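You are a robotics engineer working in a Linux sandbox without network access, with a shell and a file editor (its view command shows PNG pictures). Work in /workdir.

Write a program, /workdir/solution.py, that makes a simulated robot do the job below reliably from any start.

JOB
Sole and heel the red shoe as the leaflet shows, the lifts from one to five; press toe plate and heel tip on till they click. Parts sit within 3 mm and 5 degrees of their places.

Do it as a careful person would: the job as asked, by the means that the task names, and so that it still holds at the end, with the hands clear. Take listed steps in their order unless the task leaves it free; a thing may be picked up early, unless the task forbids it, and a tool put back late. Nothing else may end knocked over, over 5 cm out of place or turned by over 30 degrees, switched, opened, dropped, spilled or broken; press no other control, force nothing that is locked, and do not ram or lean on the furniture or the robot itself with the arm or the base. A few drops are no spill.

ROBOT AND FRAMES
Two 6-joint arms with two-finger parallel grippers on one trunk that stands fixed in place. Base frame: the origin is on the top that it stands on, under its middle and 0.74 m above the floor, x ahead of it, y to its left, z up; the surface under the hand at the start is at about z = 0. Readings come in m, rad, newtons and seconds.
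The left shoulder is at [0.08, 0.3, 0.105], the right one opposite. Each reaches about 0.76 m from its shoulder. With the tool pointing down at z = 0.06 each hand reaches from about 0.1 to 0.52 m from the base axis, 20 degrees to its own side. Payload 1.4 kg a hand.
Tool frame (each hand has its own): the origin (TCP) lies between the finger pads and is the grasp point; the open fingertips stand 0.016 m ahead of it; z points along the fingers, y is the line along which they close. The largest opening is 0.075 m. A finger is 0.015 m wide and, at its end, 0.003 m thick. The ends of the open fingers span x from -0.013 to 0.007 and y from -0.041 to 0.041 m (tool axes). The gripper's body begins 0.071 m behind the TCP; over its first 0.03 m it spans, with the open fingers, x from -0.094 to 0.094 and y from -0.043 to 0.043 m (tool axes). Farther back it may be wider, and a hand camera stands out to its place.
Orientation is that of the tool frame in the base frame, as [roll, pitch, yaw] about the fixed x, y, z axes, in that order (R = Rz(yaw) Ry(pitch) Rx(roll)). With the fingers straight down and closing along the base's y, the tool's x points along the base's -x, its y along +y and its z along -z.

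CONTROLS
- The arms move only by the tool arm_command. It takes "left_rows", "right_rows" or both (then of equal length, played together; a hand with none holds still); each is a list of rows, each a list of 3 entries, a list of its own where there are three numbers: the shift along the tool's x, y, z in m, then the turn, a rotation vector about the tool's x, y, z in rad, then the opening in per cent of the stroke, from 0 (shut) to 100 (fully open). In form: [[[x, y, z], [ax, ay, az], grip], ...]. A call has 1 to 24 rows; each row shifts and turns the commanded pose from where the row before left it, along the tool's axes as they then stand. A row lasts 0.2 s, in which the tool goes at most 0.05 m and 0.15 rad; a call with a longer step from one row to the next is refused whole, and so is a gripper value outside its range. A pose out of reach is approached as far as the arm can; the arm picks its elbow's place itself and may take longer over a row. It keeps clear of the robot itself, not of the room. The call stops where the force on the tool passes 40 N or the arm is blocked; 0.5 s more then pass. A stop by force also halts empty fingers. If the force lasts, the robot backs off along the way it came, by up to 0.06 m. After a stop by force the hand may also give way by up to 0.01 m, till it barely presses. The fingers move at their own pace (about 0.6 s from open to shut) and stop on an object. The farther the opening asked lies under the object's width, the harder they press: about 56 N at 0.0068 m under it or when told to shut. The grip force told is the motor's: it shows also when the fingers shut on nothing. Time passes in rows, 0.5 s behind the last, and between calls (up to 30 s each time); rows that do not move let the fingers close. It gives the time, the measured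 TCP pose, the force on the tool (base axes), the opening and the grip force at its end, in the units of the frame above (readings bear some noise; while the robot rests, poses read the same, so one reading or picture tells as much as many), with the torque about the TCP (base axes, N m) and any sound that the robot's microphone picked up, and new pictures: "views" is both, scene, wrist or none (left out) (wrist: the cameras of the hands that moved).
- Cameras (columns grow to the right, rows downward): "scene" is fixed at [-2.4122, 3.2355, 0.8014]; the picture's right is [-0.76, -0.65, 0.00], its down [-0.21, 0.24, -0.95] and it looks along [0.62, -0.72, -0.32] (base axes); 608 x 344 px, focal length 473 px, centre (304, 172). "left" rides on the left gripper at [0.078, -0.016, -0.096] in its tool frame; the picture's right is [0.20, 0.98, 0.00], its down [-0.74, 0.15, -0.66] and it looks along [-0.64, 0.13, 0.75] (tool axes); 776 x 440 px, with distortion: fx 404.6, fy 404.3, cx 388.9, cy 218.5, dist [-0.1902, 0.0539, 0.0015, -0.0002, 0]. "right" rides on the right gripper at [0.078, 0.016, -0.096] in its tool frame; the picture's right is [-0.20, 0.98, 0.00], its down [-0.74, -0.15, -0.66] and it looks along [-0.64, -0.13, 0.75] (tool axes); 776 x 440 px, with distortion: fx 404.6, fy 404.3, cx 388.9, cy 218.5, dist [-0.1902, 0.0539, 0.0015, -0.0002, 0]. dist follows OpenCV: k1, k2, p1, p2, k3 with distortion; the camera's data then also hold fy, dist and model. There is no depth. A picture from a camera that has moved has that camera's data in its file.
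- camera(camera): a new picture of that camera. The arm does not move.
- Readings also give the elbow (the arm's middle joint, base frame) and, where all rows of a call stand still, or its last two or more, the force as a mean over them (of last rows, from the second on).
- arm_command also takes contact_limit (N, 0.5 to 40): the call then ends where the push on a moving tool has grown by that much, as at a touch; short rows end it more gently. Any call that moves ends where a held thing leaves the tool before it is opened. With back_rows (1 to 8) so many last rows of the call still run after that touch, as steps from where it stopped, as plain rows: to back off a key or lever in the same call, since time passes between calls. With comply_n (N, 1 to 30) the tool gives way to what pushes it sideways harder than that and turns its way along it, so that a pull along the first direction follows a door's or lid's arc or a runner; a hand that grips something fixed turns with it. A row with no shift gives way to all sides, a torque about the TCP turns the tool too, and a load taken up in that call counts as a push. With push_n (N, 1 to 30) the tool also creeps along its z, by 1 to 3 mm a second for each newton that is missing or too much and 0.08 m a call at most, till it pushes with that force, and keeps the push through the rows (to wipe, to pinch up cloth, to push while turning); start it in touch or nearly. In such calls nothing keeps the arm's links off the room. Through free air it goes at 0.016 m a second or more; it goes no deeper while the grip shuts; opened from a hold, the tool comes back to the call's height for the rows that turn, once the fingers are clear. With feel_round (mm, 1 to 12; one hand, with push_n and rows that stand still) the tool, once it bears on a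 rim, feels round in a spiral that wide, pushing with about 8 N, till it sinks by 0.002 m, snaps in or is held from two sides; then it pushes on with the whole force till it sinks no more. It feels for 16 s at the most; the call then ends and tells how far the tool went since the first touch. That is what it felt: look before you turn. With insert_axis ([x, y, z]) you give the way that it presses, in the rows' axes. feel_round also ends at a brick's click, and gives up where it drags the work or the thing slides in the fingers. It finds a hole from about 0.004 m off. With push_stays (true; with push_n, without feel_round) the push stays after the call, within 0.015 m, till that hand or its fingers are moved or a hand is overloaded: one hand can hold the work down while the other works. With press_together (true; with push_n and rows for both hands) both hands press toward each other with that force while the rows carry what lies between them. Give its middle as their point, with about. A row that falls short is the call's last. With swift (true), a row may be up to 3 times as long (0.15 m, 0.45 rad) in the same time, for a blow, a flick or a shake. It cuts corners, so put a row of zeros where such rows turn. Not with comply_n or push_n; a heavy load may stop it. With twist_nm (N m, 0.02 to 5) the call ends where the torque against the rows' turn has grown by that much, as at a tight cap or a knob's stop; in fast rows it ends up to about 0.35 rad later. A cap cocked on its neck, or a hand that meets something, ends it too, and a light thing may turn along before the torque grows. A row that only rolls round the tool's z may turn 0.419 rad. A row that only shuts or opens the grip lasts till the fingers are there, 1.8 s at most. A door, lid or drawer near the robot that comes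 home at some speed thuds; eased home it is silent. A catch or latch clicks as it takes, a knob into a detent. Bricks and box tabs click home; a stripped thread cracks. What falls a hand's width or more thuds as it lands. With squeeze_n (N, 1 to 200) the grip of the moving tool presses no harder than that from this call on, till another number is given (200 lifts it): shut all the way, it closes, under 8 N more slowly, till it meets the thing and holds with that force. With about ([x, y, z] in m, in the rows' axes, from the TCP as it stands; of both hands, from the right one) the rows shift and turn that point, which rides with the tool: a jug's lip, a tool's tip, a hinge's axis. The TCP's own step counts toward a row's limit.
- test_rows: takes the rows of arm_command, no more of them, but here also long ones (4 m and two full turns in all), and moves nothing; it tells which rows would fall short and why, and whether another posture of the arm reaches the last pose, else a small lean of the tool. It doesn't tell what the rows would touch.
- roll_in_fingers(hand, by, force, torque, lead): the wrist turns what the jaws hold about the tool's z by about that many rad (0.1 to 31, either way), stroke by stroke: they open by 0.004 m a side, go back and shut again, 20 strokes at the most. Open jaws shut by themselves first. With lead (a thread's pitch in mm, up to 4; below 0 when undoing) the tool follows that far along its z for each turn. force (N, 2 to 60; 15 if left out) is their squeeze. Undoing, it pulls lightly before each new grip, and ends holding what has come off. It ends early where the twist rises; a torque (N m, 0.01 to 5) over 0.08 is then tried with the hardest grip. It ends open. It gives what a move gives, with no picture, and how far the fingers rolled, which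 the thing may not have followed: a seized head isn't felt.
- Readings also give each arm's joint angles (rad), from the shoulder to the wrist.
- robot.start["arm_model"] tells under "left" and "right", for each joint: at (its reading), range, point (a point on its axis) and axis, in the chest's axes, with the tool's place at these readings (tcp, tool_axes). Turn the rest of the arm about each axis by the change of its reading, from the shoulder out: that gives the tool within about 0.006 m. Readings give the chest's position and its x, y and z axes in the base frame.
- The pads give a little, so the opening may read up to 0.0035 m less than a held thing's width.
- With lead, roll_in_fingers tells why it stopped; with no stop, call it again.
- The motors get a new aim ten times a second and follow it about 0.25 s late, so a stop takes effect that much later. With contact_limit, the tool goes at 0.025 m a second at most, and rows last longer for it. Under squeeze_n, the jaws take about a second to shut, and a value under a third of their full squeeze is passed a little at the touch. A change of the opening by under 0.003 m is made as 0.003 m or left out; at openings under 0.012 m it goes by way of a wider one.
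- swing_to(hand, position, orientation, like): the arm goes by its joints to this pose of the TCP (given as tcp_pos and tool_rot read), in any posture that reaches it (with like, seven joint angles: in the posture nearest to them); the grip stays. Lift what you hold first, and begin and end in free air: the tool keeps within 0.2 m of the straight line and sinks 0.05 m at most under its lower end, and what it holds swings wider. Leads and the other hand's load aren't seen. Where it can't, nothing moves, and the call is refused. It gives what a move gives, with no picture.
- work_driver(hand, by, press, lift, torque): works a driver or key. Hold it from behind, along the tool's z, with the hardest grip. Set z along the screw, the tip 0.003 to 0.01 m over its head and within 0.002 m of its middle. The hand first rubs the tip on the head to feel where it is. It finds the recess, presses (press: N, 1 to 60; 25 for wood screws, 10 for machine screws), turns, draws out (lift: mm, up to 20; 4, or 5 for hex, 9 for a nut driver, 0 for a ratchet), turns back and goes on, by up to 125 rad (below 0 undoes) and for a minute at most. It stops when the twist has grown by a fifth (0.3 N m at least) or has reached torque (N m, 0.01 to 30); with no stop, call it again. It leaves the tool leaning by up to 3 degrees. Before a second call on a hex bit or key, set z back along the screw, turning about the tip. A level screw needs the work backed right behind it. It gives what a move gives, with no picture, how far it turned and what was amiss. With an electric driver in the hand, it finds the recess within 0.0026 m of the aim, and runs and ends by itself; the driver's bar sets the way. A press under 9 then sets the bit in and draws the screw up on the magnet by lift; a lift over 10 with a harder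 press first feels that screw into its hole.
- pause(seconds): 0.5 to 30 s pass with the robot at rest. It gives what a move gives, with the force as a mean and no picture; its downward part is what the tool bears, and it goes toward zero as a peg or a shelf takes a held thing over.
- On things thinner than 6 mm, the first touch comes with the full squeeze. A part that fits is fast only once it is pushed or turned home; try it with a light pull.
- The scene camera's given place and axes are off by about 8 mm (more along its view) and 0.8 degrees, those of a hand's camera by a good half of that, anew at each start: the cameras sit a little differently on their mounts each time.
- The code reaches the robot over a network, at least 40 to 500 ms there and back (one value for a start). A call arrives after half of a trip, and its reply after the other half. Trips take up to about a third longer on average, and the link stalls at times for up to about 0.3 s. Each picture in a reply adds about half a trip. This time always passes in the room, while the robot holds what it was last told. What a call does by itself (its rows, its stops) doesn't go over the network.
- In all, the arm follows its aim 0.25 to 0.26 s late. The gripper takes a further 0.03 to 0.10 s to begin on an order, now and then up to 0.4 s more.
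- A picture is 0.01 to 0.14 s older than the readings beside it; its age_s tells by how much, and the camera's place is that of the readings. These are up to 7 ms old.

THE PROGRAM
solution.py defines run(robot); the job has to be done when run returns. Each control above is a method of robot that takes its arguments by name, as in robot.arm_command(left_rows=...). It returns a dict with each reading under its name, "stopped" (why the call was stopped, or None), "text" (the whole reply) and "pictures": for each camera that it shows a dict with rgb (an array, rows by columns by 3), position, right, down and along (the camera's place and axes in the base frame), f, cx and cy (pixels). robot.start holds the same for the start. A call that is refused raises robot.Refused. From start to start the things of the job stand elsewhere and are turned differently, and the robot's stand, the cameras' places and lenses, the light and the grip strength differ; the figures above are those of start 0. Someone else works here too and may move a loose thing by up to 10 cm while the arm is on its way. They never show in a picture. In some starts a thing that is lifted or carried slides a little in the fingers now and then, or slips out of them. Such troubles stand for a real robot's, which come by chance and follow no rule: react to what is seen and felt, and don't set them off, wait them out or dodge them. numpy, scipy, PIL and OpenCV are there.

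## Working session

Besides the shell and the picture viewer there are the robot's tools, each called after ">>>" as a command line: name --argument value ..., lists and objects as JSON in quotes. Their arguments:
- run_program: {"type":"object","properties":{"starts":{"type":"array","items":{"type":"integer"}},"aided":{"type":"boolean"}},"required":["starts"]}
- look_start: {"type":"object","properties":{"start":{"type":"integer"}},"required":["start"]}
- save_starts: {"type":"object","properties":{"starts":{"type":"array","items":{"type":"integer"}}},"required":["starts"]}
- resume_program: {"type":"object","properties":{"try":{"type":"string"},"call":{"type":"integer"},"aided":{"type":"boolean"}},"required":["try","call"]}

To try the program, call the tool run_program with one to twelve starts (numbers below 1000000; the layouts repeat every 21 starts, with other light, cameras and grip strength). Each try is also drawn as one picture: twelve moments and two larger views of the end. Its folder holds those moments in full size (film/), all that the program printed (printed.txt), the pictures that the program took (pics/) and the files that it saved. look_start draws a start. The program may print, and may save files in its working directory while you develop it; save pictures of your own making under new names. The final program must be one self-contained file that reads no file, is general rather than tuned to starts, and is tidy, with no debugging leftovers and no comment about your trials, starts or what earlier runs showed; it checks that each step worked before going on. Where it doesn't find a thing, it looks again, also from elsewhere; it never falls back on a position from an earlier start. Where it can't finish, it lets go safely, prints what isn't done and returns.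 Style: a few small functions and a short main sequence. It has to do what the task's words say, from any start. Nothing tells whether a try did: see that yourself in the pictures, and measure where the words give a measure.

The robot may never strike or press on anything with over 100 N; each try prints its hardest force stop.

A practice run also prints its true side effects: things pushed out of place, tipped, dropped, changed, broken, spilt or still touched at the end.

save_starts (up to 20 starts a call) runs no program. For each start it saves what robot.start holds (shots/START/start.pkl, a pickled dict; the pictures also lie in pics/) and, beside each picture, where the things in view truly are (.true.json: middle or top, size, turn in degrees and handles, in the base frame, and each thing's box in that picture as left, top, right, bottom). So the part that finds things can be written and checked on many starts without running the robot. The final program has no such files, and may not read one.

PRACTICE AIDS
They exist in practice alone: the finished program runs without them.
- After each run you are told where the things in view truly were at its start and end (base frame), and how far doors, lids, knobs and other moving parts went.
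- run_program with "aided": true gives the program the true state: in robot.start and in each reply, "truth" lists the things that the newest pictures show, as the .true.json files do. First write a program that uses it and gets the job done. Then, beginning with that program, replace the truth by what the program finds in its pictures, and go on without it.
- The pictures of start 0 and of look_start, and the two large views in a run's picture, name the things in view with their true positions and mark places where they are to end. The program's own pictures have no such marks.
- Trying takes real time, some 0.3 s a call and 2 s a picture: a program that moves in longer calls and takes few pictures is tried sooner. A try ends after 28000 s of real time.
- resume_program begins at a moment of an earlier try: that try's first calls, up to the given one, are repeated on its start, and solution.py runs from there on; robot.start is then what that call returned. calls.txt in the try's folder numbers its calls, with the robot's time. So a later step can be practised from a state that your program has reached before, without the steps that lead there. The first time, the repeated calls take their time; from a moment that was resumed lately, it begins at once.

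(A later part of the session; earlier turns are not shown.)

```bash
cd /workdir; cat src/c_vision.py src/d_arm.py
```

```text
# ---------------------------------------------------------------- pictures

FOCAL, CENTRE, CANVAS = 404.6, np.array([480., 270.]), (960, 540)
LENS = np.array([[FOCAL, 0, CENTRE[0]], [0, FOCAL, CENTRE[1]], [0, 0, 1]])
LOOSE = spread(3, 3)
Fit = namedtuple("Fit", "pose support share info")


def project(points):
    return FOCAL * points[..., :2] / np.maximum(points[..., 2:], 0.02) + CENTRE


def rates(T, points, normals):
    """By how many pixels the edge points of a shape at T move along their normals, for each small motion of it."""
    X = apply(T, points)
    pull = FOCAL / X[:, 2:] * np.c_[normals, -(normals * X[:, :2]).sum(1) / X[:, 2]] @ T[:3, :3]
    return np.c_[pull, np.cross(points, pull)]


def facing(T):
    """How squarely the top of a thing at T faces the camera, from -1 to 1."""
    return -unit(T[:3, 3]) @ T[:3, 2]


def pixels(image, uv):
    u, v = np.moveaxis(np.rint(uv).clip(0, np.array(CANVAS) - 1).astype(int), -1, 0)
    return image[v, u]


def suits(part, rgb):
    """How well colours suit a part, from 0 to 1."""
    red, green, blue = np.moveaxis(np.log(rgb + 10), -1, 0)
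    slack = (0.12, 0.2, 0.4) + 0.25 * np.r_[np.abs(part.colour[:2]) + part.black, 0]
    return 1 / (1 + norm((np.stack([red - green, blue - green, green], -1) - part.colour) / slack, axis=-1) ** 4 / 60)


def meet(eye, uv, height):
    """Where the rays of a camera through these pixels meet a level plane."""
    rays = np.c_[(uv - CENTRE) / FOCAL, np.ones(len(uv))] @ eye[:3, :3].T
    return eye[:3, 3] + rays * (height - eye[2, 3]) / np.minimum(rays[:, 2:], -0.01)


def distinct(moves, scores, apart, count):
    """The best moves, no two of them near each other."""
    moves, best = moves[np.argsort(-scores)[:20000]], []
    while len(moves) and len(best) < count:
        best.append(moves[0])
        moves = moves[(np.abs(moves - moves[0]) > apart).any(1)]
    return np.array(best)


def hidden(points, eye, planes, margin):
    """Which points the eye cannot see for a convex solid, given by its planes."""
    out = points @ planes[:, :3].T + planes[:, 3] - margin
    rate = (eye - points) @ planes[:, :3].T
    t = -out / np.where(np.abs(rate) < 1e-9, 1e-9, rate)
    enter = np.where(rate <= -1e-9, t, 0).max(1).clip(0)
    return enter < np.where(rate > -1e-9, t, 1).min(1).clip(None, 1)


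class View:
    """An undistorted hand camera picture with its colour gradients. Poses are in the camera's frame."""

    def __init__(self, picture):
        lens = np.array([[picture["f"], 0, picture["cx"]], [0, picture["fy"], picture["cy"]], [0, 0, 1]])
        maps = cv2.initUndistortRectifyMap(lens, np.array(picture["dist"], float), None, LENS, CANVAS, cv2.CV_32FC1)
        raw = picture["rgb"].astype(np.float32)
        self.rgb = cv2.remap(raw, *maps, cv2.INTER_CUBIC, borderMode=cv2.BORDER_REPLICATE).clip(0, 255)
        covered = cv2.remap(np.ones(raw.shape[:2], np.uint8), *maps, cv2.INTER_NEAREST)
        self.inside = cv2.erode(covered, np.ones((9, 9))) > 0
        smooth, light = cv2.GaussianBlur(self.rgb, (0, 0), 0.7), 32 * (cv2.GaussianBlur(self.rgb, (0, 0), 8) + 30)
        self.gx, self.gy = cv2.Scharr(smooth, -1, 1, 0) / light, cv2.Scharr(smooth, -1, 0, 1) / light
        self.blockers, self.maps = [], {}

    def unblocked(self, X, blockers):
        """Which points lie in the picture with nothing in front of them."""
        seen = pixels(self.inside, project(X)) & (X[:, 2] > 0.03)
        for shape, T in [*self.blockers, *blockers]:
            back = inv(T)
            for _, planes, _ in shape.solids:
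                seen[seen] = ~hidden(apply(back, X[seen]), back[:3, 3], planes, 0.7 * MM)
        return seen

    def edges(self, shape, T, blockers=()):
        """The shape's edge points in sight, and the normals of the edges in the picture."""
        eye = inv(T)[:3, 3]
        sight = unit(eye - shape.points)
        points = shape.points + shape.radii[:, None] * unit(np.cross(shape.tangents, sight))
        X = apply(T, points)
        seen = self.unblocked(X, blockers) & ((shape.walls * sight).sum(1) >= shape.slants)
        for owner, planes, _ in shape.solids:
            k = seen & (shape.owners != owner)
            seen[k] = ~hidden(points[k], eye, planes, 0.2 * MM)
        along = project(X + 1e-4 * shape.tangents @ T[:3, :3].T) - project(X)
        return points[seen], unit(along[seen] @ [[0, 1], [-1, 0]])

    def profile(self, uv, normals, reach):
        """At half-pixel steps along each normal: the strength of the nearest edge, its offset and its firmness."""
        steps = np.arange(-reach - 0.5, reach + 0.6, 0.5)
        grid = (uv[:, None] + steps[:, None] * normals[:, None]).astype(np.float32)
        gx, gy = (cv2.remap(g, grid, None, cv2.INTER_CUBIC) for g in (self.gx, self.gy))
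        nx, ny = normals.T[:, :, None, None]
        power = norm(gx * nx + gy * ny, axis=2)
        firm = (power - norm(gy * nx - gx * ny, axis=2)).clip(0)[:, 1:-1]
        a, b, c = power[:, :-2], power[:, 1:-1], power[:, 2:]
        peak = (b >= a) & (b > c) & (b > 0.3 * cv2.dilate(power, np.ones((1, 11)))[:, 1:-1])
        offsets = steps[1:-1] + (0.25 * (a - c) / np.minimum(a - 2 * b + c, -1e-9)).clip(-0.5, 0.5)
        return b, offsets, peak * firm ** 2 / (firm ** 2 + 0.03 ** 2)

    def measure(self, uv, normals, reach):
        """Offset and firmness of the best edge along each normal, nearer ones being preferred."""
        power, offsets, firm = self.profile(uv, normals, reach + 0.5)
        best = np.arange(len(uv)), (firm * power ** 0.3 * np.exp(-(offsets / reach) ** 2)).argmax(1)
        return offsets[best], firm[best]

    def refine(self, shape, T, sigma, blockers=(), prior=None, reaches=(2, 2)):
        """Pull the pose T onto the picture's edges, held softly to the prior pose."""
        prior, hold = T if prior is None else prior, np.diag(1 / sigma ** 2)
        for reach in reaches:
            points, normals = self.edges(shape, T, blockers)
            if len(points) < 15:
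                return Fit(T, 0., 0, np.zeros((6, 6)))
            uv = project(apply(T, points))
            offsets, firm = self.measure(uv, normals, reach)
            target = (uv * normals).sum(1) + offsets
            for _ in range(3):
                miss, J = target - (project(apply(T, points)) * normals).sum(1), rates(T, points, normals)
                weight = 0.5 * firm / (1 + (miss / (0.3 * reach)) ** 2)
                info = J.T * weight @ J
                T = T @ exp(np.linalg.solve(info + hold, J.T @ (weight * miss) - hold @ log(inv(prior) @ T)))
        support = firm * np.exp(-(miss / 1.2) ** 2)
        return Fit(T, support.mean(), len(points) / min((shape.slants <= 0).sum(), 500), info)

    def lock(self, shape, T, doubt, blockers=()):
        """The likeliest pose of a shape that is expected at T with the covariance doubt."""
        rng, root = np.random.default_rng(0), np.linalg.cholesky(doubt)
        points, normals = self.edges(shape, T, blockers)
        if len(points) < 15:
            return T
        points, normals = points[::len(points) // 300 + 1], normals[::len(points) // 300 + 1]
        J = (rates(T, points, normals) @ root).astype(np.float32)
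        off = norm(J, axis=1).mean()
        if off > 7:
            return self.search(shape, T, rng.normal(size=(min(int(4 * off ** 2.5), 20000), 6)) @ root.T, blockers)[0].pose
        firm, moves = self.profile(project(apply(T, points)), normals, 25)[2], np.zeros((1, 6))
        for scatter, count in (1.3, 2500), (0.5, 30), (0.3, 30), (0.2, 30), (0.1, 30):
            moves = np.r_[moves, (moves[:, None] + scatter * rng.normal(size=(len(moves), count, 6))).reshape(-1, 6)]
            near = np.exp(-(np.subtract.outer(*[np.arange(101) / 2] * 2) / max(1.2, 0.3 * scatter * off)) ** 2)
            at = (2 * moves.astype(np.float32) @ J.T + 50.5).clip(0, 100).astype(np.int32)
            score = 60 * (firm @ near).clip(0, 1)[np.arange(len(J)), at].mean(1) - (moves ** 2).sum(1) / 2
            moves = moves[np.argsort(-score)[:30]]
        return T @ exp(root @ moves[0])

    def track(self, shape, T, doubt, blockers=()):
        """The fit, by this picture alone, of a shape that is expected at T with the covariance doubt."""
        return self.refine(shape, self.lock(shape, T, doubt, blockers), LOOSE, blockers)

    def check(self, shape, T, tight, wide):
        """The fit of a shape that ought to be at T, and whether it plainly is elsewhere."""
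        near, far = (self.refine(shape, self.lock(shape, T, np.diag(sigma ** 2)), sigma, prior=T) for sigma in (tight, wide))
        points, normals = self.edges(shape, far.pose)
        apart = ((project(apply(far.pose, points)) - project(apply(near.pose, points))) * normals).sum(1)
        return (far, True) if far.support > near.support + 0.08 and np.mean(apart ** 2) > 1 else (near, False)

    def response(self, blur):
        """For eight directions, how near each pixel is to an edge across that direction."""
        if not self.maps:
            self.maps[0] = []
            xx, xy, yy = ((a * b) @ np.ones(3, np.float32) for a, b in
                          [(self.gx, self.gx), (self.gx, self.gy), (self.gy, self.gy)])
            for angle in np.arange(8) * np.pi / 8:
                c, s = float(np.cos(angle)), float(np.sin(angle))
                across = (c * c * xx + 2 * c * s * xy + s * s * yy).clip(0)
                firm = (np.sqrt(across) - 1.5 * np.sqrt((xx + yy - across).clip(0))).clip(0)
                self.maps[0].append(cv2.blur(firm ** 2 / (firm ** 2 + 0.03 ** 2), (3, 3)) * self.inside)
        if blur not in self.maps:
            near = [cv2.GaussianBlur(cv2.dilate(firm, np.ones((blur, blur))), (0, 0), blur / 2) for firm in self.maps[0]]
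            clutter = cv2.blur(sum(near) / 8, (21, 21))
            self.maps[blur] = np.stack([firm - clutter for firm in near], -1)
        return self.maps[blur]

    def free(self, blockers):
        """Mask of the picture outside the blockers."""
        mask = self.inside.astype(np.uint8)
        for shape, T in [*self.blockers, *blockers]:
            for _, _, corners in shape.solids:
                outline = cv2.convexHull(project(apply(T, corners)).clip(-3000, 3000).astype(np.int32))
                cv2.fillConvexPoly(mask, outline, 0)
        return cv2.erode(mask, np.ones((7, 7))) > 0

    def scores(self, shape, T, moves, blur, free, count=60):
        """How well the shape's outline lies on edges, for many moves away from the pose T."""
        if len(moves) > 4000:
            return np.concatenate([self.scores(shape, T, some, blur, free, count) for some in np.array_split(moves, 4)])
        always = np.flatnonzero((shape.slants <= 0) & (shape.radii == 0))
        k = always[np.linspace(0, len(always) - 1, count).astype(int)]
        R = (T[:3, :3] @ Rotation.from_rotvec(moves[:, 3:]).as_matrix()).astype(np.float32).reshape(-1, 3)
        X, D = ((R @ v[k].T.astype(np.float32)).reshape(-1, 3, count) for v in (shape.points, shape.tangents))
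        X += apply(T, moves[:, :3]).astype(np.float32)[:, :, None]
        x, y = (X[:, i] / np.maximum(X[:, 2], 0.02) for i in (0, 1))
        way = np.rint(np.arctan2(D[:, 0] - x * D[:, 2], y * D[:, 2] - D[:, 1]) * (8 / np.pi)).astype(np.int32) & 7
        u, v = ((FOCAL * w + size / 2 + 0.5).clip(0, size - 1).astype(np.int32) for w, size in zip((x, y), CANVAS))
        at = v * CANVAS[0] + u
        seen = free.ravel()[at]
        return (self.response(blur).ravel()[at * 8 + way] * seen).sum(1) / (0.6 * seen.sum(1) + 0.4 * count)

    def search(self, shape, T, moves, blockers=(), sigma=LOOSE, keep=3):
        """Fits of the shape, the best first, starting from many moves away from the pose T."""
        rng, free, scatter = np.random.default_rng(0), self.free(blockers), moves.std(0) + 1e-6
        centre, size = moves.mean(0), np.ptp(shape.points, axis=0).max()
        pixel = np.median(norm(apply(T, moves[:, :3]), axis=1)) / FOCAL * np.r_[1, 1, 1, [2 / size] * 3]
        moves = distinct(moves, self.scores(shape, T, moves, 9, free, 36), 14 * pixel, 20 * keep)
        for blur in (9, 5, 5, 3, 3):
            near = moves[:, None] + rng.normal(size=(len(moves), 30, 6)) * 0.6 * np.minimum(blur * pixel, scatter)
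            near[:, 0] = moves
            score = self.scores(shape, T, near.reshape(-1, 6), blur, free).reshape(len(moves), -1)
            moves, score = near[np.arange(len(moves)), score.argmax(1)], score.max(1)
        fits = [self.refine(shape, T @ exp(move), sigma, blockers, T @ exp(np.where(scatter > sigma, move, centre)),
                            (6, 4, 3, 2, 2))
                for move in distinct(moves, score, np.maximum(5 * pixel, scatter / 5), keep)]
        return sorted(fits, key=lambda fit: -fit.support * min(fit.share, 0.6))

    def colour(self, part, T, blockers=()):
        """The colour of the part's face at T."""
        X = apply(T, np.r_[part.face, 0.9 * part.face + 0.1 * np.roll(part.face, len(part.face) // 2, 0)])
        X = X[self.unblocked(X, blockers)]
        return np.median(pixels(self.rgb, project(X)), axis=0) if len(X) > 3 else np.array([0., 255, 0])
# ---------------------------------------------------------------- arms

def camera_pose(picture):
    axes = np.transpose([picture[key] for key in ("right", "down", "along")])
    return pose(picture["position"], Rotation.from_matrix(axes).as_rotvec())


class Arm:
    """One arm. Poses of its tool are true ones: the readings put right by the calibration."""

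    MASSES = np.array([0, 0, 1.15, 0.73, 0.22, 0.4, 0.7])
    SOFTNESS = np.array([0, 0.04, 0.03, 0.7, 0.8, 0.29]) * DEG
    PLAY = np.array([0.08, 0.03, 0.01, 0.01, 0.045, 0.055]) * DEG

    def __init__(self, robot, hand):
        self.robot, self.hand, start = robot, hand, robot.start
        model = start["arm_model"][hand]
        self.moving = np.ptp(model["range"], axis=1) > 0.1
        self.at, self.limits, points, axes = (np.array(model[key])[self.moving] for key in ("at", "range", "point", "axis"))
        self.points, self.axes = points + start["chest position"], unit(axes)
        turn = Rotation.from_matrix(np.transpose(model["tool_axes"])).as_rotvec()
        self.home = pose(np.add(model["tcp"], start["chest position"]), turn)
        self.base, self.offsets, self.flange, self.local = np.eye(4), np.zeros(6), np.eye(4), np.eye(4)
        self.q, self.slack, self.opening = None, np.zeros(6), 100
        self.held, self.grasp, self.anchor, self.span = None, None, None, 0
        self.heard, self.bias = "", np.eye(4)
        self.read(start)
        self.aim = self.reading
        self.mount = self.told_mount = inv(self.reading) @ camera_pose(start["pictures"][hand])

    def chain(self, q):
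        """The tool's pose, the joints' twists and the torques of the arm's weight."""
        T, axes, points = np.eye(4), [], []
        for axis, point, angle in zip(self.axes, self.points, q - self.at):
            axes.append(T[:3, :3] @ axis)
            points.append(apply(T, point))
            joint = pose(turn=axis * angle)
            joint[:3, 3] = point - joint[:3, :3] @ point
            T = T @ joint
        T, axes, points = T @ self.home, np.array(axes), np.array(points)
        levers = np.r_[points, [apply(T, np.array([0.01, 0, -0.1]))]] - points[:, None]
        moments = (np.triu(np.tile(self.MASSES, (6, 1)))[:, :, None] * levers).sum(1)
        torques = 9.81 * (axes[:, 1] * moments[:, 0] - axes[:, 0] * moments[:, 1])
        return T, np.c_[np.cross(points, axes), axes].T, torques

    def joints(self, T, q):
        """The joint angles near q that give a pose; None where there are none."""
        for _ in range(50):
            now, twists, _ = self.chain(q)
            miss = log(inv(now) @ T)
            if np.abs(miss).max() < 1e-5:
                return q
            J = adjoint(inv(now)) @ twists
            step = np.linalg.solve(J.T @ J + 1e-6 * np.eye(6), J.T @ miss)
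            q = q + step * min(1, 0.4 / np.abs(step).max())
        return None

    def read(self, reply):
        told = {key[len(self.hand) + 1:]: value for key, value in reply.items() if key.startswith(self.hand)}
        self.force, self.width = np.array(told["ft_force"]), told["grip_width"]
        turn = Rotation.from_euler("xyz", told["tool_rot"]).as_rotvec()
        self.told = pose(told["tcp_pos"], turn)
        self.stand(self.told @ self.bias, np.array(told["joint angles"])[self.moving])

    def stand(self, reading, angles):
        """Take in a reading of the tool's pose, and reckon how the joints bend and where they stand in their play."""
        q = self.joints(reading, angles)
        q = angles if q is None else q
        self.slack = (self.slack - (q - (q if self.q is None else self.q))).clip(-self.PLAY, self.PLAY)
        self.reading, self.q, self.bent = reading, q, q + self.slack + self.SOFTNESS * self.chain(q)[2]

    def tool(self, q=None):
        """The tool's true pose, now or at other joint readings."""
        bent = self.bent if q is None else q + self.SOFTNESS * self.chain(q)[2]
        return self.base @ self.chain(bent + self.offsets)[0] @ self.flange @ self.local

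    def camera(self):
        return self.tool() @ self.mount

    def solve(self, T, q):
        """The joint readings at which the tool truly stands at T; None where there are none."""
        q = self.joints(inv(self.base) @ T @ inv(self.flange @ self.local), q)
        return None if q is None else q - self.offsets - self.SOFTNESS * self.chain(q - self.offsets)[2]

    def nearest(self, T, spare=0.015):
        """The joint readings for T, cut back to the joints' limits."""
        for seed in self.q, self.at:
            q = self.solve(T, seed)
            if q is not None:
                return q.clip(self.limits[:, 0] + spare, self.limits[:, 1] - spare)
        raise Missed(f"The {self.hand} hand cannot reach a place.")

    def margin(self, T):
        """How far the joints stay from their limits with the tool at T."""
        q = self.solve(T, self.at)
        return -1 if q is None else min((q - self.limits[:, 0]).min(), (self.limits[:, 1] - q).min())

    def reaches(self, *poses):
        """Whether the arm can go through these poses without meeting itself."""
        way = [self.aim] + [self.chain(self.nearest(T))[0] for T in poses]
        return "fall short" not in self.robot.test_rows(**{self.hand + "_rows": self.rows(way)})["text"]

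    def rows(self, way):
        steps = [log(inv(a) @ b) for a, b in zip(way, way[1:])]
        return [[step[:3].tolist(), step[3:].tolist(), self.opening] for step in steps]

    def send(self, rows, **options):
        """Play the rows; tell whether they ran to their end."""
        for first in range(0, len(rows), 24):
            reply = self.robot.arm_command(**{self.hand + "_rows": rows[first:first + 24]}, views="none", **options)
            self.read(reply)
            self.heard += str(reply.get("heard", ""))
            stopped = reply["stopped"] or any("out of reach" in key for key in reply)
            self.aim = self.reading if stopped else self.aim
            if self.held and self.width < self.span - 9 * MM:
                raise Missed(f"The {self.held.name} slipped from the fingers.")
            if stopped:
                return False
        return True

    def follow(self, way, **options):
        """Go along poses as they read."""
        self.aim = way[-1]
        return self.send(self.rows(way), **options)

    def swing(self, *stations, pace=0.03):
        """Go by the joints through the stations."""
        way = [self.chain(self.q)[0]]
        for a, b in zip((self.q, *stations), stations):
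            fine = [self.chain(q)[0] for q in np.linspace(a, b, 9)]
            steps = np.array([log(inv(A) @ B) for A, B in zip(fine, fine[1:])])
            count = int(8 * max(norm(steps[:, :3], axis=1).max() / pace, norm(steps[:, 3:], axis=1).max() / 0.13)) + 1
            way += [self.chain(q)[0] for q in np.linspace(a, b, count + 1)[1:]]
        return self.follow(way)

    def line(self, start, end, pace, **options):
        step = log(inv(start) @ end)
        count = int(max(norm(step[:3]) / pace, norm(step[3:]) / 0.08)) + 1
        return self.follow([start @ exp(step * t) for t in np.linspace(0, 1, count + 1)], **options)

    def go(self, T, gain=0.7, pace=0.01, **options):
        """Go straight to a pose, making up the given share of what the last move fell short by."""
        q = self.nearest(T)
        q = q - (self.slack + self.q - q).clip(-self.PLAY, self.PLAY)
        return self.line(self.aim @ exp(gain * log(inv(self.aim) @ self.reading)), self.chain(q)[0], pace, **options)

    def shift(self, by, pace=0.01, **options):
        """Shift the commanded pose, which may lie beyond a touch."""
        turn = self.aim[:3, :3] @ self.tool()[:3, :3].T
        return self.line(self.aim, pose(turn @ by) @ self.aim, pace, **options)

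    def open(self, width, **options):
        """Set the opening of the fingers."""
        self.opening = float(np.clip(100 * width / 0.075, 0, 100))
        self.send([[[0, 0, 0], [0, 0, 0], self.opening]] * 2, **options)

    def press(self, force):
        """Push straight down with a force, and keep the commanded pose in mind."""
        self.send(self.rows([self.aim] * 8), push_n=force, insert_axis=(-self.tool()[2, :3]).tolist())
        self.aim = self.reading

    def picture(self):
        picture = self.robot.camera(camera=self.hand)["pictures"][self.hand]
        self.stand(camera_pose(picture) @ inv(self.told_mount), self.q)
        self.bias = inv(self.told) @ self.reading
        return View(picture)
```

```bash
cd /workdir; cat src/e_world.py src/f_route.py
```

```text
# ---------------------------------------------------------------- the world

class Mark:
    """A thing at rest, with what is known of its pose before any picture."""

    def __init__(self, shape, T, sigma):
        self.shape, self.pose, self.prior, self.sigma, self.columns = shape, T, T, sigma, None


class World:
    """Where the things lie and how the arms err, as all pictures so far are best explained."""

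    ARM_SIGMA = np.r_[spread((15, 8, 8), 1), np.array([1, 1, 1, 4, 4, 4]) * DEG, spread(1, 0.25)]
    LOCAL_SIGMA, FIT_SIGMA = spread(0.3, 0.1), spread(0.15, 0.3)

    def __init__(self, robot):
        self.left, self.right = self.arms = Arm(robot, "left"), Arm(robot, "right")
        self.left.columns, self.right.columns = np.arange(36).reshape(2, 18)
        self.marks, self.shots, self.shoe, self.boards = [], [], None, {}
        self.loose, self.places, self.last, self.blocked = list(PARTS), {}, {}, []
        self.covariance = np.diag(np.tile(self.ARM_SIGMA, 2) ** 2)

    def add(self, shape, T, sigma):
        mark = Mark(shape, T, sigma)
        mark.columns = len(self.covariance) + np.arange(6)
        self.marks.append(mark)
        self.covariance = block_diag(self.covariance, np.diag(sigma ** 2))
        return mark

    def effects(self, arm, bent):
        """The tool's pose at these joint angles, and how each error of the arm moves it."""
        chain, twists, _ = arm.chain(bent + arm.offsets)
        back = adjoint(inv(chain @ arm.flange))
        return arm.base @ chain @ arm.flange, np.c_[back, back @ twists, np.eye(6)]

    def adjust(self):
        """One Gauss-Newton step on the arms' errors and the marks' poses. Each picture has a small error of its own."""
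        hold = 1 / np.concatenate([self.ARM_SIGMA] * 2 + [mark.sigma for mark in self.marks]) ** 2
        state = np.concatenate([np.r_[log(arm.base), arm.offsets, log(arm.flange)] for arm in self.arms]
                               + [log(inv(mark.prior) @ mark.pose) for mark in self.marks])
        H, g, systems = np.diag(hold), -hold * state, []
        for shot in self.shots:
            tool, effects = self.effects(shot.arm, shot.bent)
            columns = np.concatenate([shot.arm.columns] + [mark.columns for mark in shot.fits])
            misses = [log(inv(tool @ shot.arm.mount @ fit.pose) @ mark.pose) for mark, fit in shot.fits.items()]
            B = np.vstack([-adjoint(inv(mark.pose) @ tool) for mark in shot.fits])
            W, J = shot.info * shot.trust[:, None], np.c_[B @ effects, np.eye(len(B))]
            gain = np.linalg.solve(np.diag(shot.calm / self.LOCAL_SIGMA ** 2) + B.T @ W @ B, B.T @ W)
            pull = J.T @ (W - W @ B @ gain)
            H[np.ix_(columns, columns)] += pull @ J
            g[columns] -= pull @ np.concatenate(misses)
            systems.append((shot, columns, np.concatenate(misses), J, B, gain))
        self.covariance = inv(H)
        step = self.covariance @ g
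        for arm in self.arms:
            base, offsets, flange = step[arm.columns].reshape(3, 6)
            arm.base, arm.offsets, arm.flange = arm.base @ exp(base), arm.offsets + offsets, arm.flange @ exp(flange)
        for mark in self.marks:
            mark.pose = mark.pose @ exp(step[mark.columns])
        for shot, columns, miss, J, B, gain in systems:
            miss = miss + J @ step[columns]
            local = -gain @ miss
            miss = miss + B @ local
            shot.trust = np.repeat(1 / (1 + (miss * (shot.info @ miss)).reshape(-1, 6).sum(1) / 12), 6)
            shot.calm, shot.arm.local = min(1, 10 / (4 + norm(local / self.LOCAL_SIGMA) ** 2)), exp(local)
        return np.abs(step).max()

    def note(self, arm, fits):
        """Take in the fits of one picture."""
        floor = np.diag(self.FIT_SIGMA ** 2)
        info = block_diag(*[fit.info @ inv(np.eye(6) + floor @ fit.info) for fit in fits.values()])
        self.shots.append(SimpleNamespace(arm=arm, bent=arm.bent, fits=fits, info=info, trust=np.ones(len(info)), calm=1))
        for turn in range(8):
            if self.adjust() < 0.002 and turn:
                break

    def doubt(self, arm, mark):
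        """The covariance of the mark's pose as the arm's camera will see it."""
        tool, effects = self.effects(arm, arm.bent)
        B, columns = -adjoint(inv(mark.pose) @ tool), np.r_[arm.columns, mark.columns]
        J = np.c_[B @ effects, np.eye(6)]
        return J @ self.covariance[np.ix_(columns, columns)] @ J.T + B * (2 * self.LOCAL_SIGMA) ** 2 @ B.T

    def sight(self, view, arm, mark):
        """The fit of a mark where it is expected; None where it does not show there."""
        T = inv(arm.camera()) @ mark.pose
        blockers = [] if mark is self.shoe else [(self.shoe.shape, inv(arm.camera()) @ self.shoe.pose)]
        if norm(T[:3, 3]) > 0.45 or len(view.edges(mark.shape, T, blockers)[0]) < 25:
            return None
        fit = view.track(mark.shape, T, 2 * self.doubt(arm, mark), blockers)
        return fit if fit.support > 0.5 and fit.share > 0.2 and (mark is self.shoe or facing(fit.pose) > 0.25) else None

    def snap(self, arm):
        """A picture in which the fingers are known to hide things."""
        view = arm.picture()
        view.blockers = [(finger_shape(arm.width), inv(arm.mount))]
        return view

    def look(self, arm):
        """Take a picture and learn from all known things in it. Gives the view and their fits."""
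        view = self.snap(arm)
        if arm.held and arm.anchor is not None:
            self.fit_held(view, arm)
        fits = {mark: fit for mark in [self.shoe, *self.places.values()] if (fit := self.sight(view, arm, mark))}
        if fits:
            self.note(arm, fits)
        else:
            arm.local = np.eye(4)
        return view, fits

    def fit_held(self, view, arm):
        """Find how the held part sits in the fingers: as it was taken, unless it has plainly slid."""
        shape = arm.held.shape
        for wide in spread(2, 4), spread(6, 12):
            fit, moved = view.check(shape, inv(arm.mount) @ arm.anchor, spread(0.35, (0.4, 0.4, 1)), wide)
            if fit.support > 0.6:
                break
        if fit.support < 0.4:
            raise Missed(f"The {arm.held.name} does not show in the fingers.")
        arm.grasp = arm.mount @ fit.pose
        arm.anchor = arm.grasp if moved else arm.anchor
        view.blockers.append((shape, fit.pose))

    def fit_fingers(self, arm):
        """Find how the camera sits on the hand, from its open fingers; tell whether they showed well."""
        moves = np.random.default_rng(0).normal(size=(6000, 6)) * spread((6, 4, 6), 0)
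        fit = arm.picture().search(finger_shape(arm.width), inv(arm.mount), moves, sigma=spread(6, 0.3))[0]
        if fit.support > 0.7:
            arm.mount = inv(fit.pose)
        return fit.support > 0.7

    def spot_shoe(self, arm):
        """Seek the shoe at the largest red patch in a picture; tell whether it is there."""
        view, eye = self.snap(arm), arm.camera()
        red, green, blue = cv2.GaussianBlur(view.rgb, (0, 0), 2).transpose(2, 0, 1) + 10
        _, labels, sizes, _ = cv2.connectedComponentsWithStats(((red > 2.3 * np.maximum(green, blue))
                                                                & view.free(())).astype(np.uint8))
        if sizes[1:, 4].max(initial=0) < 2500:
            return False
        patch = meet(eye, np.argwhere(labels == 1 + sizes[1:, 4].argmax())[::10, ::-1], SHOE_HEIGHT - 0.005)
        middle, shape, fits = patch.mean(0), shoe_shape(), []
        way = np.linalg.svd(patch - middle, full_matrices=False)[2][0]
        moves = np.random.default_rng(0).normal(size=(30000, 6)) * spread((18, 18, 10), (3, 3, 7))
        moves = moves @ adjoint(pose((0.09, 0, 0.02))).T
        for yaw in np.arctan2(way[1], way[0]) + np.array([0, np.pi]):
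            T = level((*middle[:2], SHOE_HEIGHT), yaw) @ pose((-0.08, 0, 0))
            fits += view.search(shape, inv(eye) @ T, moves)
        fit = max(fits, key=lambda fit: fit.support * min(fit.share, 0.6))
        if fit.support < 0.55 or fit.share < 0.5:
            return False
        T = eye @ fit.pose
        self.shoe = self.add(shape, level((*T[:2, 3], SHOE_HEIGHT), heading(T)), spread((50, 50, 2), (0.1, 0.1, 20)))
        self.note(arm, {self.shoe: fit})
        return True

    def guesses(self, part, eye, uv):
        """Batches of poses for a part that shows at these pixels: level, then tipped, leaning or on the shoe."""
        rng = np.random.default_rng(len(self.shots))
        yaws = np.arange(0, 2 * np.pi, max(5 * MM / norm(part.shape.points, axis=1).max(), 3 * DEG))
        kinds = [(part.foot + np.array([0, BOARD_HEIGHT, BLOCK_HEIGHT, BLOCK_HEIGHT]), 0, len(uv) * len(yaws)),
                 (np.linspace(0.005, 0.04), 16 * DEG, 150000), (np.linspace(0.12, 0.17), 12 * DEG, 150000)]
        for heights, sway, count in kinds[:3 if part in self.last else 1]:
            k = rng.permutation(max(count, len(uv) * len(yaws)))[:count]
            places = meet(eye, uv[k % len(uv)], rng.choice(heights, (count, 1)) + part.thick) - (0, 0, part.thick)
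            turns = Rotation.from_euler("xyz", np.c_[sway * rng.normal(size=(count, 2)), yaws[k // len(uv) % len(yaws)]])
            by_shoe = self.shoe.shape.distances(apply(inv(self.shoe.pose), places)) < 0.045
            moves = np.c_[places, turns.as_rotvec()][by_shoe | (heights[0] < 0.1)]
            if len(moves) > 50:
                yield moves, bool(heights[0] > 0.1)

    def spot(self, view, arm, part):
        """Seek a part anywhere in the picture; tell whether it is there."""
        eye = arm.camera()
        others = [(mark.shape, inv(eye) @ mark.pose) for mark in [self.shoe, *self.places.values()]]
        small = cv2.resize(view.rgb, None, fx=1 / 3, fy=1 / 3, interpolation=cv2.INTER_AREA)
        likely = cv2.dilate(cv2.erode((suits(part, small) > 0.7).astype(np.uint8), np.ones((2, 2))), np.ones((5, 5)))
        uv = 6 * np.argwhere(likely[::2, ::2] & view.free(others[1:])[::6, ::6])[:, ::-1]
        spots = meet(eye, uv, BLOCK_HEIGHT)
        uv = uv[(norm(spots - eye[:3, 3], axis=1) < 0.4) & (norm(spots - arm.points[0], axis=1) < 0.57)]
        for moves, on_shoe in self.guesses(part, eye, uv) if len(uv) else ():
            for fit in view.search(part.shape, inv(eye), moves, others[on_shoe:], keep=4):
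                colour = view.colour(part, fit.pose, others[on_shoe:])
                rivals = [suits(other, colour) for other in HEEL_PARTS if part in HEEL_PARTS]
                clear = fit.support > 0.65 and fit.share > 0.7 and facing(fit.pose) > 0.35
                if clear and suits(part, colour) >= max([0.6, *rivals]):
                    self.place(part, eye @ fit.pose)
                    self.note(arm, {self.places[part]: fit})
                    return True
        return False

    def place(self, part, T, shift=10, turn=5):
        """Expect a part at T. One that is low down and nearly level lies flat."""
        flat = tilt(T) < 5 * DEG and T[2, 3] < 0.05
        T = level(T[:3, 3], heading(T)) if flat else T
        self.places[part] = self.add(part.shape, T, spread(shift, (0.4, 0.4, turn) if flat else turn))

    def lay_out(self, part):
        """The first part found on its block tells where its board and the other parts on that are."""
        mark = self.places[part]
        if part.board not in self.boards and abs(mark.pose[2, 3] - part.home[2, 3]) < 5 * MM:
            self.boards[part.board] = Shape().add(part.board, inv(part.home)), mark
            for other in self.loose:
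                if other.board is part.board and other is not part:
                    self.place(other, mark.pose @ inv(part.home) @ other.home, 3, 2)

    def forget(self, part):
        self.last[part] = self.places.pop(part).pose[:3, 3]

    def obstacles(self, spare=None):
        """The shapes and poses of all known things but the spared part."""
        things = [(self.shoe.shape, self.shoe), (PINS, self.shoe), *self.boards.values()] if self.shoe else []
        things += [(part.shape, mark) for part, mark in self.places.items() if part is not spare]
        return [(POLE, np.eye(4))] + [(shape, mark.pose) for shape, mark in things]

    def distances(self, points, spare=None):
        """About how far each of the points is from the things on the table."""
        return np.min([shape.distances(apply(inv(T), points)) for shape, T in self.obstacles(spare)], axis=0)

    def nearer(self, point):
        """The arms, first the one on whose side a point lies."""
        return self.arms if point[1] > 0.06 else self.arms[::-1]

    def seat(self, part):
        return self.shoe.pose @ part.seat

    def join(self, part):
        """From now on the part belongs to the shoe."""
        self.shoe.shape.add(part.shape, part.seat)
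        self.loose.remove(part)
        self.places.pop(part, None)
# ---------------------------------------------------------------- ways through free air

def clearance(world, arm, T, width=None, spare=None):
    """About how much more room than they need the hand at T and what it holds have, leaving out the spared part."""
    points, need = hand_points(round(arm.width if width is None else width, 3))
    if arm.held and arm.held is not spare:
        load = apply(arm.grasp, arm.held.shape.points[::3])
        points, need = np.r_[points, load], np.r_[need, [1.5 * MM] * len(load)]
    points = apply(T, points)
    return (np.minimum(points[:, 2], world.distances(points, spare)) - need).min()


def tucked(q):
    """The posture drawn in and raised, in which the arm swings over everything."""
    return np.r_[q[0], -0.32, 1.714, 1.429, np.pi / 2, q[5]]


def room(world, arm, stations):
    """The least clearance on the way through the stations."""
    return min(clearance(world, arm, arm.tool(a + t ** 1.5 * (b - a)))
               for a, b in zip(stations, stations[1:]) for t in np.linspace(0, 1, 13)[1:])


def way_out(world, arm, q):
    """Stations from q to the tucked posture that keep clear of things."""
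    T, ways = arm.tool(q), [[q, tucked(q)]]
    wanted = min(0.015, clearance(world, arm, T))
    for shift in [(0, 0, 0.03), (-0.04, 0, 0.02), (0, 0.04, 0.03), (0, 0.07, 0.06), (-0.07, 0, 0.02), (0, -0.05, 0.04)]:
        if room(world, arm, ways[-1]) >= wanted:
            return ways[-1]
        if arm.margin(pose(shift) @ T) > -0.3:
            aside = arm.nearest(pose(shift) @ T, 0.04)
            ways.append([q, aside, tucked(aside)])
    return max(ways, key=lambda way: room(world, arm, way))


def travel(world, arm, T=None):
    """Go to a pose through free air, or with none to the resting posture."""
    q = tucked(arm.at) if T is None else arm.nearest(T, 0.04)
    near = norm(log(inv(arm.tool()) @ arm.tool(q)) / spread(120, 50)) < 1
    direct = near and room(world, arm, [arm.q, q]) > 0.012
    if not arm.swing(*([q] if direct else way_out(world, arm, arm.q)[1:] + way_out(world, arm, q)[::-1])):
        raise Missed(f"The {arm.hand} arm did not get through.")


def gaze(world, arm, target, yaw, distance):
    """Bring a place into the camera's view, clear of the fingers; tell whether that can be done."""
    for farther, lean in product((0, 0.03, 0.06), np.arange(0, 36, 4) * DEG):
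        sight = apply(arm.mount, (distance + farther) * unit(np.array([0, -0.17, 1])))
        T = pose(target) @ pointing(yaw, lean) @ pose(-sight)
        if arm.margin(T) > 0.08 and T[2, 3] > 0.075 and clearance(world, arm, T) > 0.012:
            try:
                travel(world, arm, T)
            except Missed:
                return False
            return True
    return False
```

```bash
cd /workdir; cat src/g_job.py
```

```text
# ---------------------------------------------------------------- getting ready

def find_shoe(world):
    arm = world.left
    for pan in (0.4, 0.7, 0.1, 1.0, 0.55, -0.2):
        arm.swing(tucked(np.r_[pan, arm.at[1:5], pan]))
        if world.spot_shoe(arm):
            return
    raise Failed("the red shoe is not to be seen")


def calibrate(world):
    """Fit the cameras to the fingers, find the shoe and look at it from all sides that the work needs."""
    for arm in world.arms:
        for _ in range(3):
            travel(world, arm)
            if world.fit_fingers(arm):
                break
            arm.shift((0, 0, -0.03))
        else:
            raise Failed(f"the {arm.hand} camera does not show the fingers")
    find_shoe(world)
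    left, right = world.arms
    for along, yaw, distance in [(0.05, 90, 0.21), (0.13, 60, 0.2), (0.06, 20, 0.22), (0.07, 130, 0.2)]:
        if gaze(world, left, apply(world.shoe.pose, np.array([along, 0, 0.01])), heading(world.shoe.pose) + yaw * DEG, distance):
            world.look(left)
    for part, lean in (TOE_PLATE, 28), (LIFTS[0], 15), (SOLE, -18):
        travel(world, left, up(0.05) @ world.seat(part) @ part.grip(lean * DEG).pose)
        world.look(left)
    travel(world, left)
    for along, yaw, distance in [(0.14, 140, 0.23), (0.12, 110, 0.22), (0.15, 170, 0.21)]:
        if gaze(world, right, apply(world.shoe.pose, np.array([along, 0, 0.02])), heading(world.shoe.pose) + yaw * DEG, distance):
            world.look(right)
    travel(world, right)


# ---------------------------------------------------------------- finding and taking parts

def use(world, arm):
    """Rest the other arm, out of this one's way."""
    other = world.arms[arm is world.left]
    if np.abs(other.q - tucked(other.at)).max() > 0.1:
        travel(world, other)


SURVEY = [(0.26, 0), (0.31, 20), (0.19, 25), (0.37, 28), (0.27, 55), (0.41, 8), (0.18, -10), (0.38, 55), (0.3, -28),
          (0.17, 65), (0.3, 85), (0.2, -50)]


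def outward(arm, point):
    return np.arctan2(*(point - arm.points[0])[1::-1])


def confirm(world, part):
    """Look at a part where it is expected, from a side where a mere drawing of it does not pass."""
    mark = world.places[part]
    point = mark.pose[:3, 3]
    arm, yaw, distance = world.left, heading(world.shoe.pose) + 60 * DEG, 0.17
    if point[2] < 0.1:
        arm = world.nearer(point)[0]
        yaw, distance = outward(arm, point), 0.21
    use(world, arm)
    for turn in 20, -20, 50, -50:
        if gaze(world, arm, point, yaw + turn * DEG, distance):
            fit = world.look(arm)[1].get(mark)
            if fit and fit.support > 0.6 and fit.share > 0.5:
                world.lay_out(part)
                return True
    world.forget(part)
    return False


def seek(world, part):
    """Look around for a part, first where it was last."""
    hint = world.last.get(part, (world.right if part in HEEL_PARTS else world.left).points[0] + (0.26, 0, 0))
    stops = [(arm, arm.points[0] * (1, 1, 0) + reach * np.array([np.cos(pan), np.sin(pan), 0]), 0)
             for arm in world.arms for reach, pan in np.array(SURVEY) * (1, DEG)]
    stops.sort(key=lambda stop: norm(stop[1] - hint))
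    if part in world.last:
        stops = [(world.nearer(hint)[0], hint * (1, 1, z), turn) for z, turn in [(1, 0), (0, 25), (0, -25)]] + stops
    for arm, point, turn in stops + [(arm, point, 35) for arm, point, _ in stops]:
        use(world, arm)
        if gaze(world, arm, point, outward(arm, point) + turn * DEG, 0.26):
            if world.spot(world.look(arm)[0], arm, part) and confirm(world, part):
                return
    raise Failed(f"the {part.name} is not to be seen")


def ease(world, arm, part, T, width, ample=MM):
    """How freely the hand stands at T and comes down to it: over 0 it can, and at 1 there is ample room."""
    score = 1
    for height, give in (0, 0), (0.015, 0), (0.045, 0.3):
        if score > 0:
            score = min(score, (arm.margin(up(height) @ T) + give) / 0.07 - 1)
    for height, wanted in (0.0025, MM), (0.015, ample), (0.03, ample), (0.045, ample):
        if score > 0:
            score = min(score, clearance(world, arm, up(height) @ T, width, part) / wanted)
    return score


def setting_grips(world, part):
    """The grips in which the left hand can set a part, the best first."""
    over = up(part.entry + 3 * MM) @ world.seat(part)
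    return sorted((grip for grip in part.setting_grips() if world.left.margin(over @ grip.pose) > 0.07),
                  key=lambda grip: world.left.margin(over @ grip.pose) < 0.13)


def options(world, part):
    """Groups of grips with their arm, the best first, and whether the part can be set in them."""
    arms = world.nearer(world.places[part].pose[:3, 3])
    if arms[0] is world.left:
        yield world.left, setting_grips(world, part), True
    for arm, cant, hold, turn in product(arms, (0, 7, -7, 13, -13, 20, -20), range(len(part.holds)), (0, np.pi)):
        yield arm, [part.grip(lean * DEG, cant * DEG, hold, turn) for lean in (15, 25, 5, -5, -15, 35, -25)], False


def choose_grip(world, part):
    """The arm, grip and opening to take a part with, and whether it can then be set without a new grip."""
    rest = world.places[part].pose
    for arm, grips, direct in options(world, part):
        grips = [grip for grip in grips
                 if all(norm(log(inv(T) @ rest @ grip.pose) / spread(8, 9)) > 1 for T in world.blocked)]
        for gap in 12 * MM, 6 * MM:
            eases = [ease(world, arm, part, rest @ grip.pose, min(grip.width + gap, 0.075)) for grip in grips]
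            for k in np.argsort(np.negative(eases), kind="stable"):
                T = rest @ grips[k].pose
                if eases[k] > 0 and arm.reaches(up(0.02) @ T, pose((-0.004, 0, -0.003)) @ T):
                    return arm, grips[k], min(grips[k].width + gap, 0.075), direct
    raise Failed(f"the {part.name} lies out of reach")


def lift(world, arm):
    """Draw the hand straight up till it is clear."""
    T = arm.tool()
    height = next((h for h in (0.02, 0.035) if clearance(world, arm, up(h) @ T) > 0.004), 0.05)
    arm.go(up(height) @ T, gain=0)


def approach(world, arm, part, grip, opening):
    """Bring the open fingers down round a part, looking on the way."""
    mark = world.places[part]
    wide = min(clearance(world, arm, up(h) @ mark.pose @ grip.pose, 0.075, part) for h in (0.015, 0.045)) > 0.004
    arm.open(0.075 if wide else opening)
    travel(world, arm, up(0.045) @ mark.pose @ grip.pose)
    for step, height in enumerate((0.015, 0.006, 0, 0, 0, 0, 0, 0)):
        if mark not in world.look(arm)[1]:
            world.forget(part)
            raise Missed(f"The {part.name} is not where it was.")
        T = mark.pose @ grip.pose
        if np.abs(log(inv(arm.tool()) @ T) / spread((1.2, 1.2, 0.6), 1.5)).max() < max(1, step - 4):
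            return
        if step == 1:
            arm.open(opening)
        if not arm.go(up(height) @ T, gain=0.7 if step else 1, contact_limit=12) and arm.tool()[2, 3] > T[2, 3] + 2.5 * MM:
            break
    world.blocked.append(T)
    raise Missed(f"Something is in the hand's way at the {part.name}.")


def pick(world, arm, part, grip, opening):
    """Take a part from where it lies."""
    use(world, arm)
    approach(world, arm, part, grip, opening)
    arm.open(0, squeeze_n=10 if part is HEEL_TIP else 200)
    if abs(arm.width - grip.width) > 5 * MM:
        world.blocked.append(arm.tool())
        raise Missed(f"The fingers missed the {part.name}.")
    grasp = inv(arm.tool()) @ world.places.pop(part).pose
    arm.held, arm.span, world.blocked = part, grip.width, []
    arm.grasp = arm.anchor = pose((0, -(grasp @ grip.hold)[1, 3], 0)) @ grasp
    lift(world, arm)
    world.look(arm)


def let_go(world, arm):
    """Open the fingers a little and draw them up; expect the part where it was."""
    part, T = arm.held, arm.tool() @ arm.grasp
    arm.held = None
    arm.open(arm.width + 8 * MM)
    lift(world, arm)
    arm.open(0.075)
    return T


def berths(world, lying):
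    """Poses for a thing with these points on the bare table, from between the arms outward."""
    grid = product(np.arange(0.14, 0.42, 0.02), np.arange(-0.3, 0.56, 0.02))
    for place in sorted(grid, key=lambda place: norm(np.subtract(place, (0.2, 0.1)))):
        if world.distances(np.array([[*place, 0.005]])) > 0.02:
            poses = [level((*place, 0), yaw) for yaw in np.arange(0, 360, 20) * DEG]
            yield from (T for T in poses if world.distances(apply(T, lying)).min() > 0.015)


def choose_berth(world, arm):
    """The tool's pose for laying the held part down where the left hand then takes it best."""
    part, grips = arm.held, setting_grips(world, arm.held)[:2]
    tool = part.lying @ inv(arm.grasp)
    excess = max(0., np.pi - tilt(tool) - 33 * DEG)
    tool = pose(turn=excess * unit(np.cross([0, 0, 1], tool[:3, 2]))) @ tool
    points = apply(tool, np.r_[hand_points(round(arm.width, 3))[0], apply(arm.grasp, part.shape.points)])
    tool, best, chosen = up(-points[:, 2].min()) @ tool, 0, None
    for k, T in enumerate(berths(world, apply(part.lying, part.shape.points[::4]))):
        score = ease(world, arm, part, T @ tool, arm.width + 8 * MM, 8 * MM)
        if score > best:
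            taking = max(ease(world, world.left, part, T @ part.lying @ grip.pose, grip.width + 12 * MM, 8 * MM)
                         for grip in grips)
            score = min(score, max(taking, 0.01))
        if score > best and arm.reaches(up(0.04) @ T @ tool, T @ tool):
            best, chosen = score, T @ tool
        if best > 1 - (k + 1) / 400 and best > 0.01:
            break
    if chosen is None:
        raise Failed(f"there is no room to lay the {part.name} down")
    return chosen


def set_down(world, arm):
    """Lay the held part on the table."""
    part, T = arm.held, choose_berth(world, arm)
    travel(world, arm, up(0.04) @ T)
    world.look(arm)
    arm.go(up(0.008) @ T, gain=1)
    arm.shift((0, 0, -0.016), pace=0.002, contact_limit=5)
    world.place(part, let_go(world, arm))
    world.look(arm)


# ---------------------------------------------------------------- setting parts

def miss(world, part, T):
    """How far a part at T lies beside its seat, how far over it at its pins, and how far over or under it anywhere."""
    points = np.r_[part.pins[:2], part.face]
    off = apply(inv(world.seat(part)) @ T, points) - points
    return norm(off[:, :2], axis=1).max(), off[:2, 2].max(), np.abs(off[:, 2]).max()


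def align(world, part, aim, turns, **options):
    """Bring the held part to a pose relative to its seat, looking after each move; tell how it misses the seat."""
    arm = world.left
    for _ in range(turns):
        arm.go(world.seat(part) @ aim @ inv(arm.grasp), **options)
        world.look(arm)
        beside, _, over = miss(world, part, arm.tool() @ arm.grasp @ inv(aim))
        if (beside < 0.6 * MM and over < 1.3 * MM) or arm.force[2] > 15:
            break
    return miss(world, part, arm.tool() @ arm.grasp)


def thread(world, part):
    """Get the held part on to its pins, trying a little to each side if it stops on them."""
    for x, y in np.array([(0, 0), (0, 0), (0, 1), (0, -1), (1, 0), (-1, 0), (0, 2), (0, -2)]) * 0.8 * MM:
        align(world, part, pose((x, y, part.entry + 0.002)), 7)
        _, height, _ = align(world, part, pose((x, y, part.entry - 0.004)), 1, gain=0.3, pace=0.002)
        if click(world.left) if part.clicks and height < part.entry - 0.0012 else height < part.entry - 0.0022:
            return True
        align(world, part, up(part.entry + 0.006), 1, gain=0.3)
    return False


def click(arm):
    """Press down ever harder till a click is heard, then ease off; tell whether there was one."""
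    arm.heard = ""
    for force in 14, 22, 30:
        if "snap" not in arm.heard:
            arm.press(force)
    arm.press(2)
    return "snap" in arm.heard


def lower(world, part):
    """Lower the held part the rest of the way; raise it and try again while it is seen to stop on a rim."""
    for attempt in range(5):
        align(world, part, up(part.rim + 0.002), 1, gain=0.3, pace=0.004, contact_limit=12)
        if part not in LIFTS:
            align(world, part, up(part.rim + 0.002), 3, contact_limit=12)
        beside, _, over = align(world, part, up(part.rim / 4), 1, gain=0.3, pace=0.002)
        if part in LIFTS or over < 0.75 * part.rim or beside < (0.7 + 0.1 * attempt) * MM:
            return


def insert(world, part):
    """Bring the held part over its seat, lower it on to it and let it go; tell whether it is home."""
    arm = world.left
    travel(world, arm, up(part.entry + 0.018) @ world.seat(part) @ inv(arm.grasp))
    world.look(arm)
    align(world, part, up(part.entry + 0.006), 1, gain=1)
    if part is HEEL_TIP:
        arm.open(0, squeeze_n=200)
        world.look(arm)
    if part is not CORK and not thread(world, part):
        set_down(world, arm)
        return False
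    if not part.clicks:
        lower(world, part)
    let_go(world, arm)
    return inspect(world, part) or part.clicks or nudge(world, part)


def inspect(world, part):
    """Tell whether a part that was just let go sits in its seat; if not, expect it where it seems to be."""
    arm = world.left
    view = world.snap(arm)
    whole = Shape().add(world.shoe.shape, np.eye(4)).add(part.shape, part.seat)
    fit = view.track(whole, inv(arm.camera()) @ world.shoe.pose, 2 * world.doubt(arm, world.shoe))
    if fit.support > 0.55:
        world.note(arm, {world.shoe: fit})
    fit, _ = view.check(part.shape, inv(arm.camera()) @ world.seat(part), spread((0.5, 0.5, 0.3), (0.3, 0.3, 1)), spread(2, 4))
    world.place(part, arm.camera() @ fit.pose, 3)
    return fit.support > 0.55 and seated(world, part)


def seated(world, part):
    beside, _, over = miss(world, part, world.places[part].pose)
    return beside < 2 * MM and over < 1.5 * MM


def push_edge(world, part):
    """With shut fingers, push the edge of a part that stands out over the rim of its hollow inward."""
    arm, edge = world.left, (part.shape.slants > 0) & (np.abs(part.shape.points[:, 0]) < 0.04)
    points, sides = part.shape.points[edge], part.shape.walls[edge]
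    off = apply(inv(world.seat(part)) @ world.places[part].pose, points) - points
    k = np.argmax((off * sides).sum(1) + off[:, 2] / 2)
    rim = world.seat(part) @ pose(points[k] + (0, 0, part.rim))
    grip = max(part.setting_grips(), key=lambda grip: min(arm.margin(up(0.02) @ rim @ grip.pose), 0.1))
    tip = np.abs(sides[k] @ grip.hold[:3, :2]) @ (5.5 * MM, 2.8 * MM)
    travel(world, arm, rim @ pose((tip + 0.009) * sides[k] + (0, 0, 0.04)) @ grip.pose)
    arm.open(0)
    for out, height in (0.009, 0.006), (0.009, 0), (0.009, 0), (0.004, 0), (0.001, 0), (-0.002, 0):
        world.look(arm)
        arm.go(rim @ pose((tip + out) * sides[k] + (0, 0, height)) @ grip.pose, pace=0.002, contact_limit=12)
    lift(world, arm)
    arm.open(0.075)
    travel(world, arm, up(0.02) @ world.seat(part) @ grip.pose)


def nudge(world, part):
    """Work a part that lies askew on the rim of its hollow into it; tell whether it is home."""
    for _ in range(3 if part in (SHANK, CORK) else 0):
        beside, _, over = miss(world, part, world.places[part].pose)
        if max(beside, over) > 7 * MM:
            break
        push_edge(world, part)
        if inspect(world, part):
            return True
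    return False


def locate(world, part):
    if not (part in world.places and confirm(world, part)):
        seek(world, part)


def advance(world, part):
    """Find the part and take the next step with it; tell whether it is home."""
    locate(world, part)
    if (seated(world, part) and not part.clicks) or nudge(world, part):
        return True
    arm, grip, opening, direct = choose_grip(world, part)
    pick(world, arm, part, grip, opening)
    if direct:
        return insert(world, part)
    set_down(world, arm)
    return False


def recover(world):
    """After a miss or a slip: lay down what is still held, note where to look for the rest, and get the hands clear."""
    for arm in world.arms:
        if arm.held and arm.width > 2 * MM:
            arm.anchor, arm.span = None, arm.width
            with suppress(Failed):
                set_down(world, arm)
        if arm.held:
            world.last[arm.held], arm.held = (arm.tool() @ arm.grasp)[:3, 3], None
        if clearance(world, arm, arm.tool()) < 0.012:
            if not arm.opening:
                arm.open(arm.width + 8 * MM)
            lift(world, arm)
        arm.open(0.075)


def fit_part(world, part):
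    for _ in range(12):
        try:
            if advance(world, part):
                return world.join(part)
        except Missed as trouble:
            print(trouble)
            recover(world)
    raise Failed(f"the {part.name} could not be set")


def run(robot):
    world = World(robot)
    try:
        calibrate(world)
        locate(world, LIFTS[0])
        for part in PARTS:
            fit_part(world, part)
    except (Failed, robot.Refused) as trouble:
        print(f"Stopped: {trouble}. Not done: {', '.join(part.name for part in world.loose)}.")
    with suppress(Failed, robot.Refused):
        recover(world)
        for arm in world.arms:
            travel(world, arm)
```

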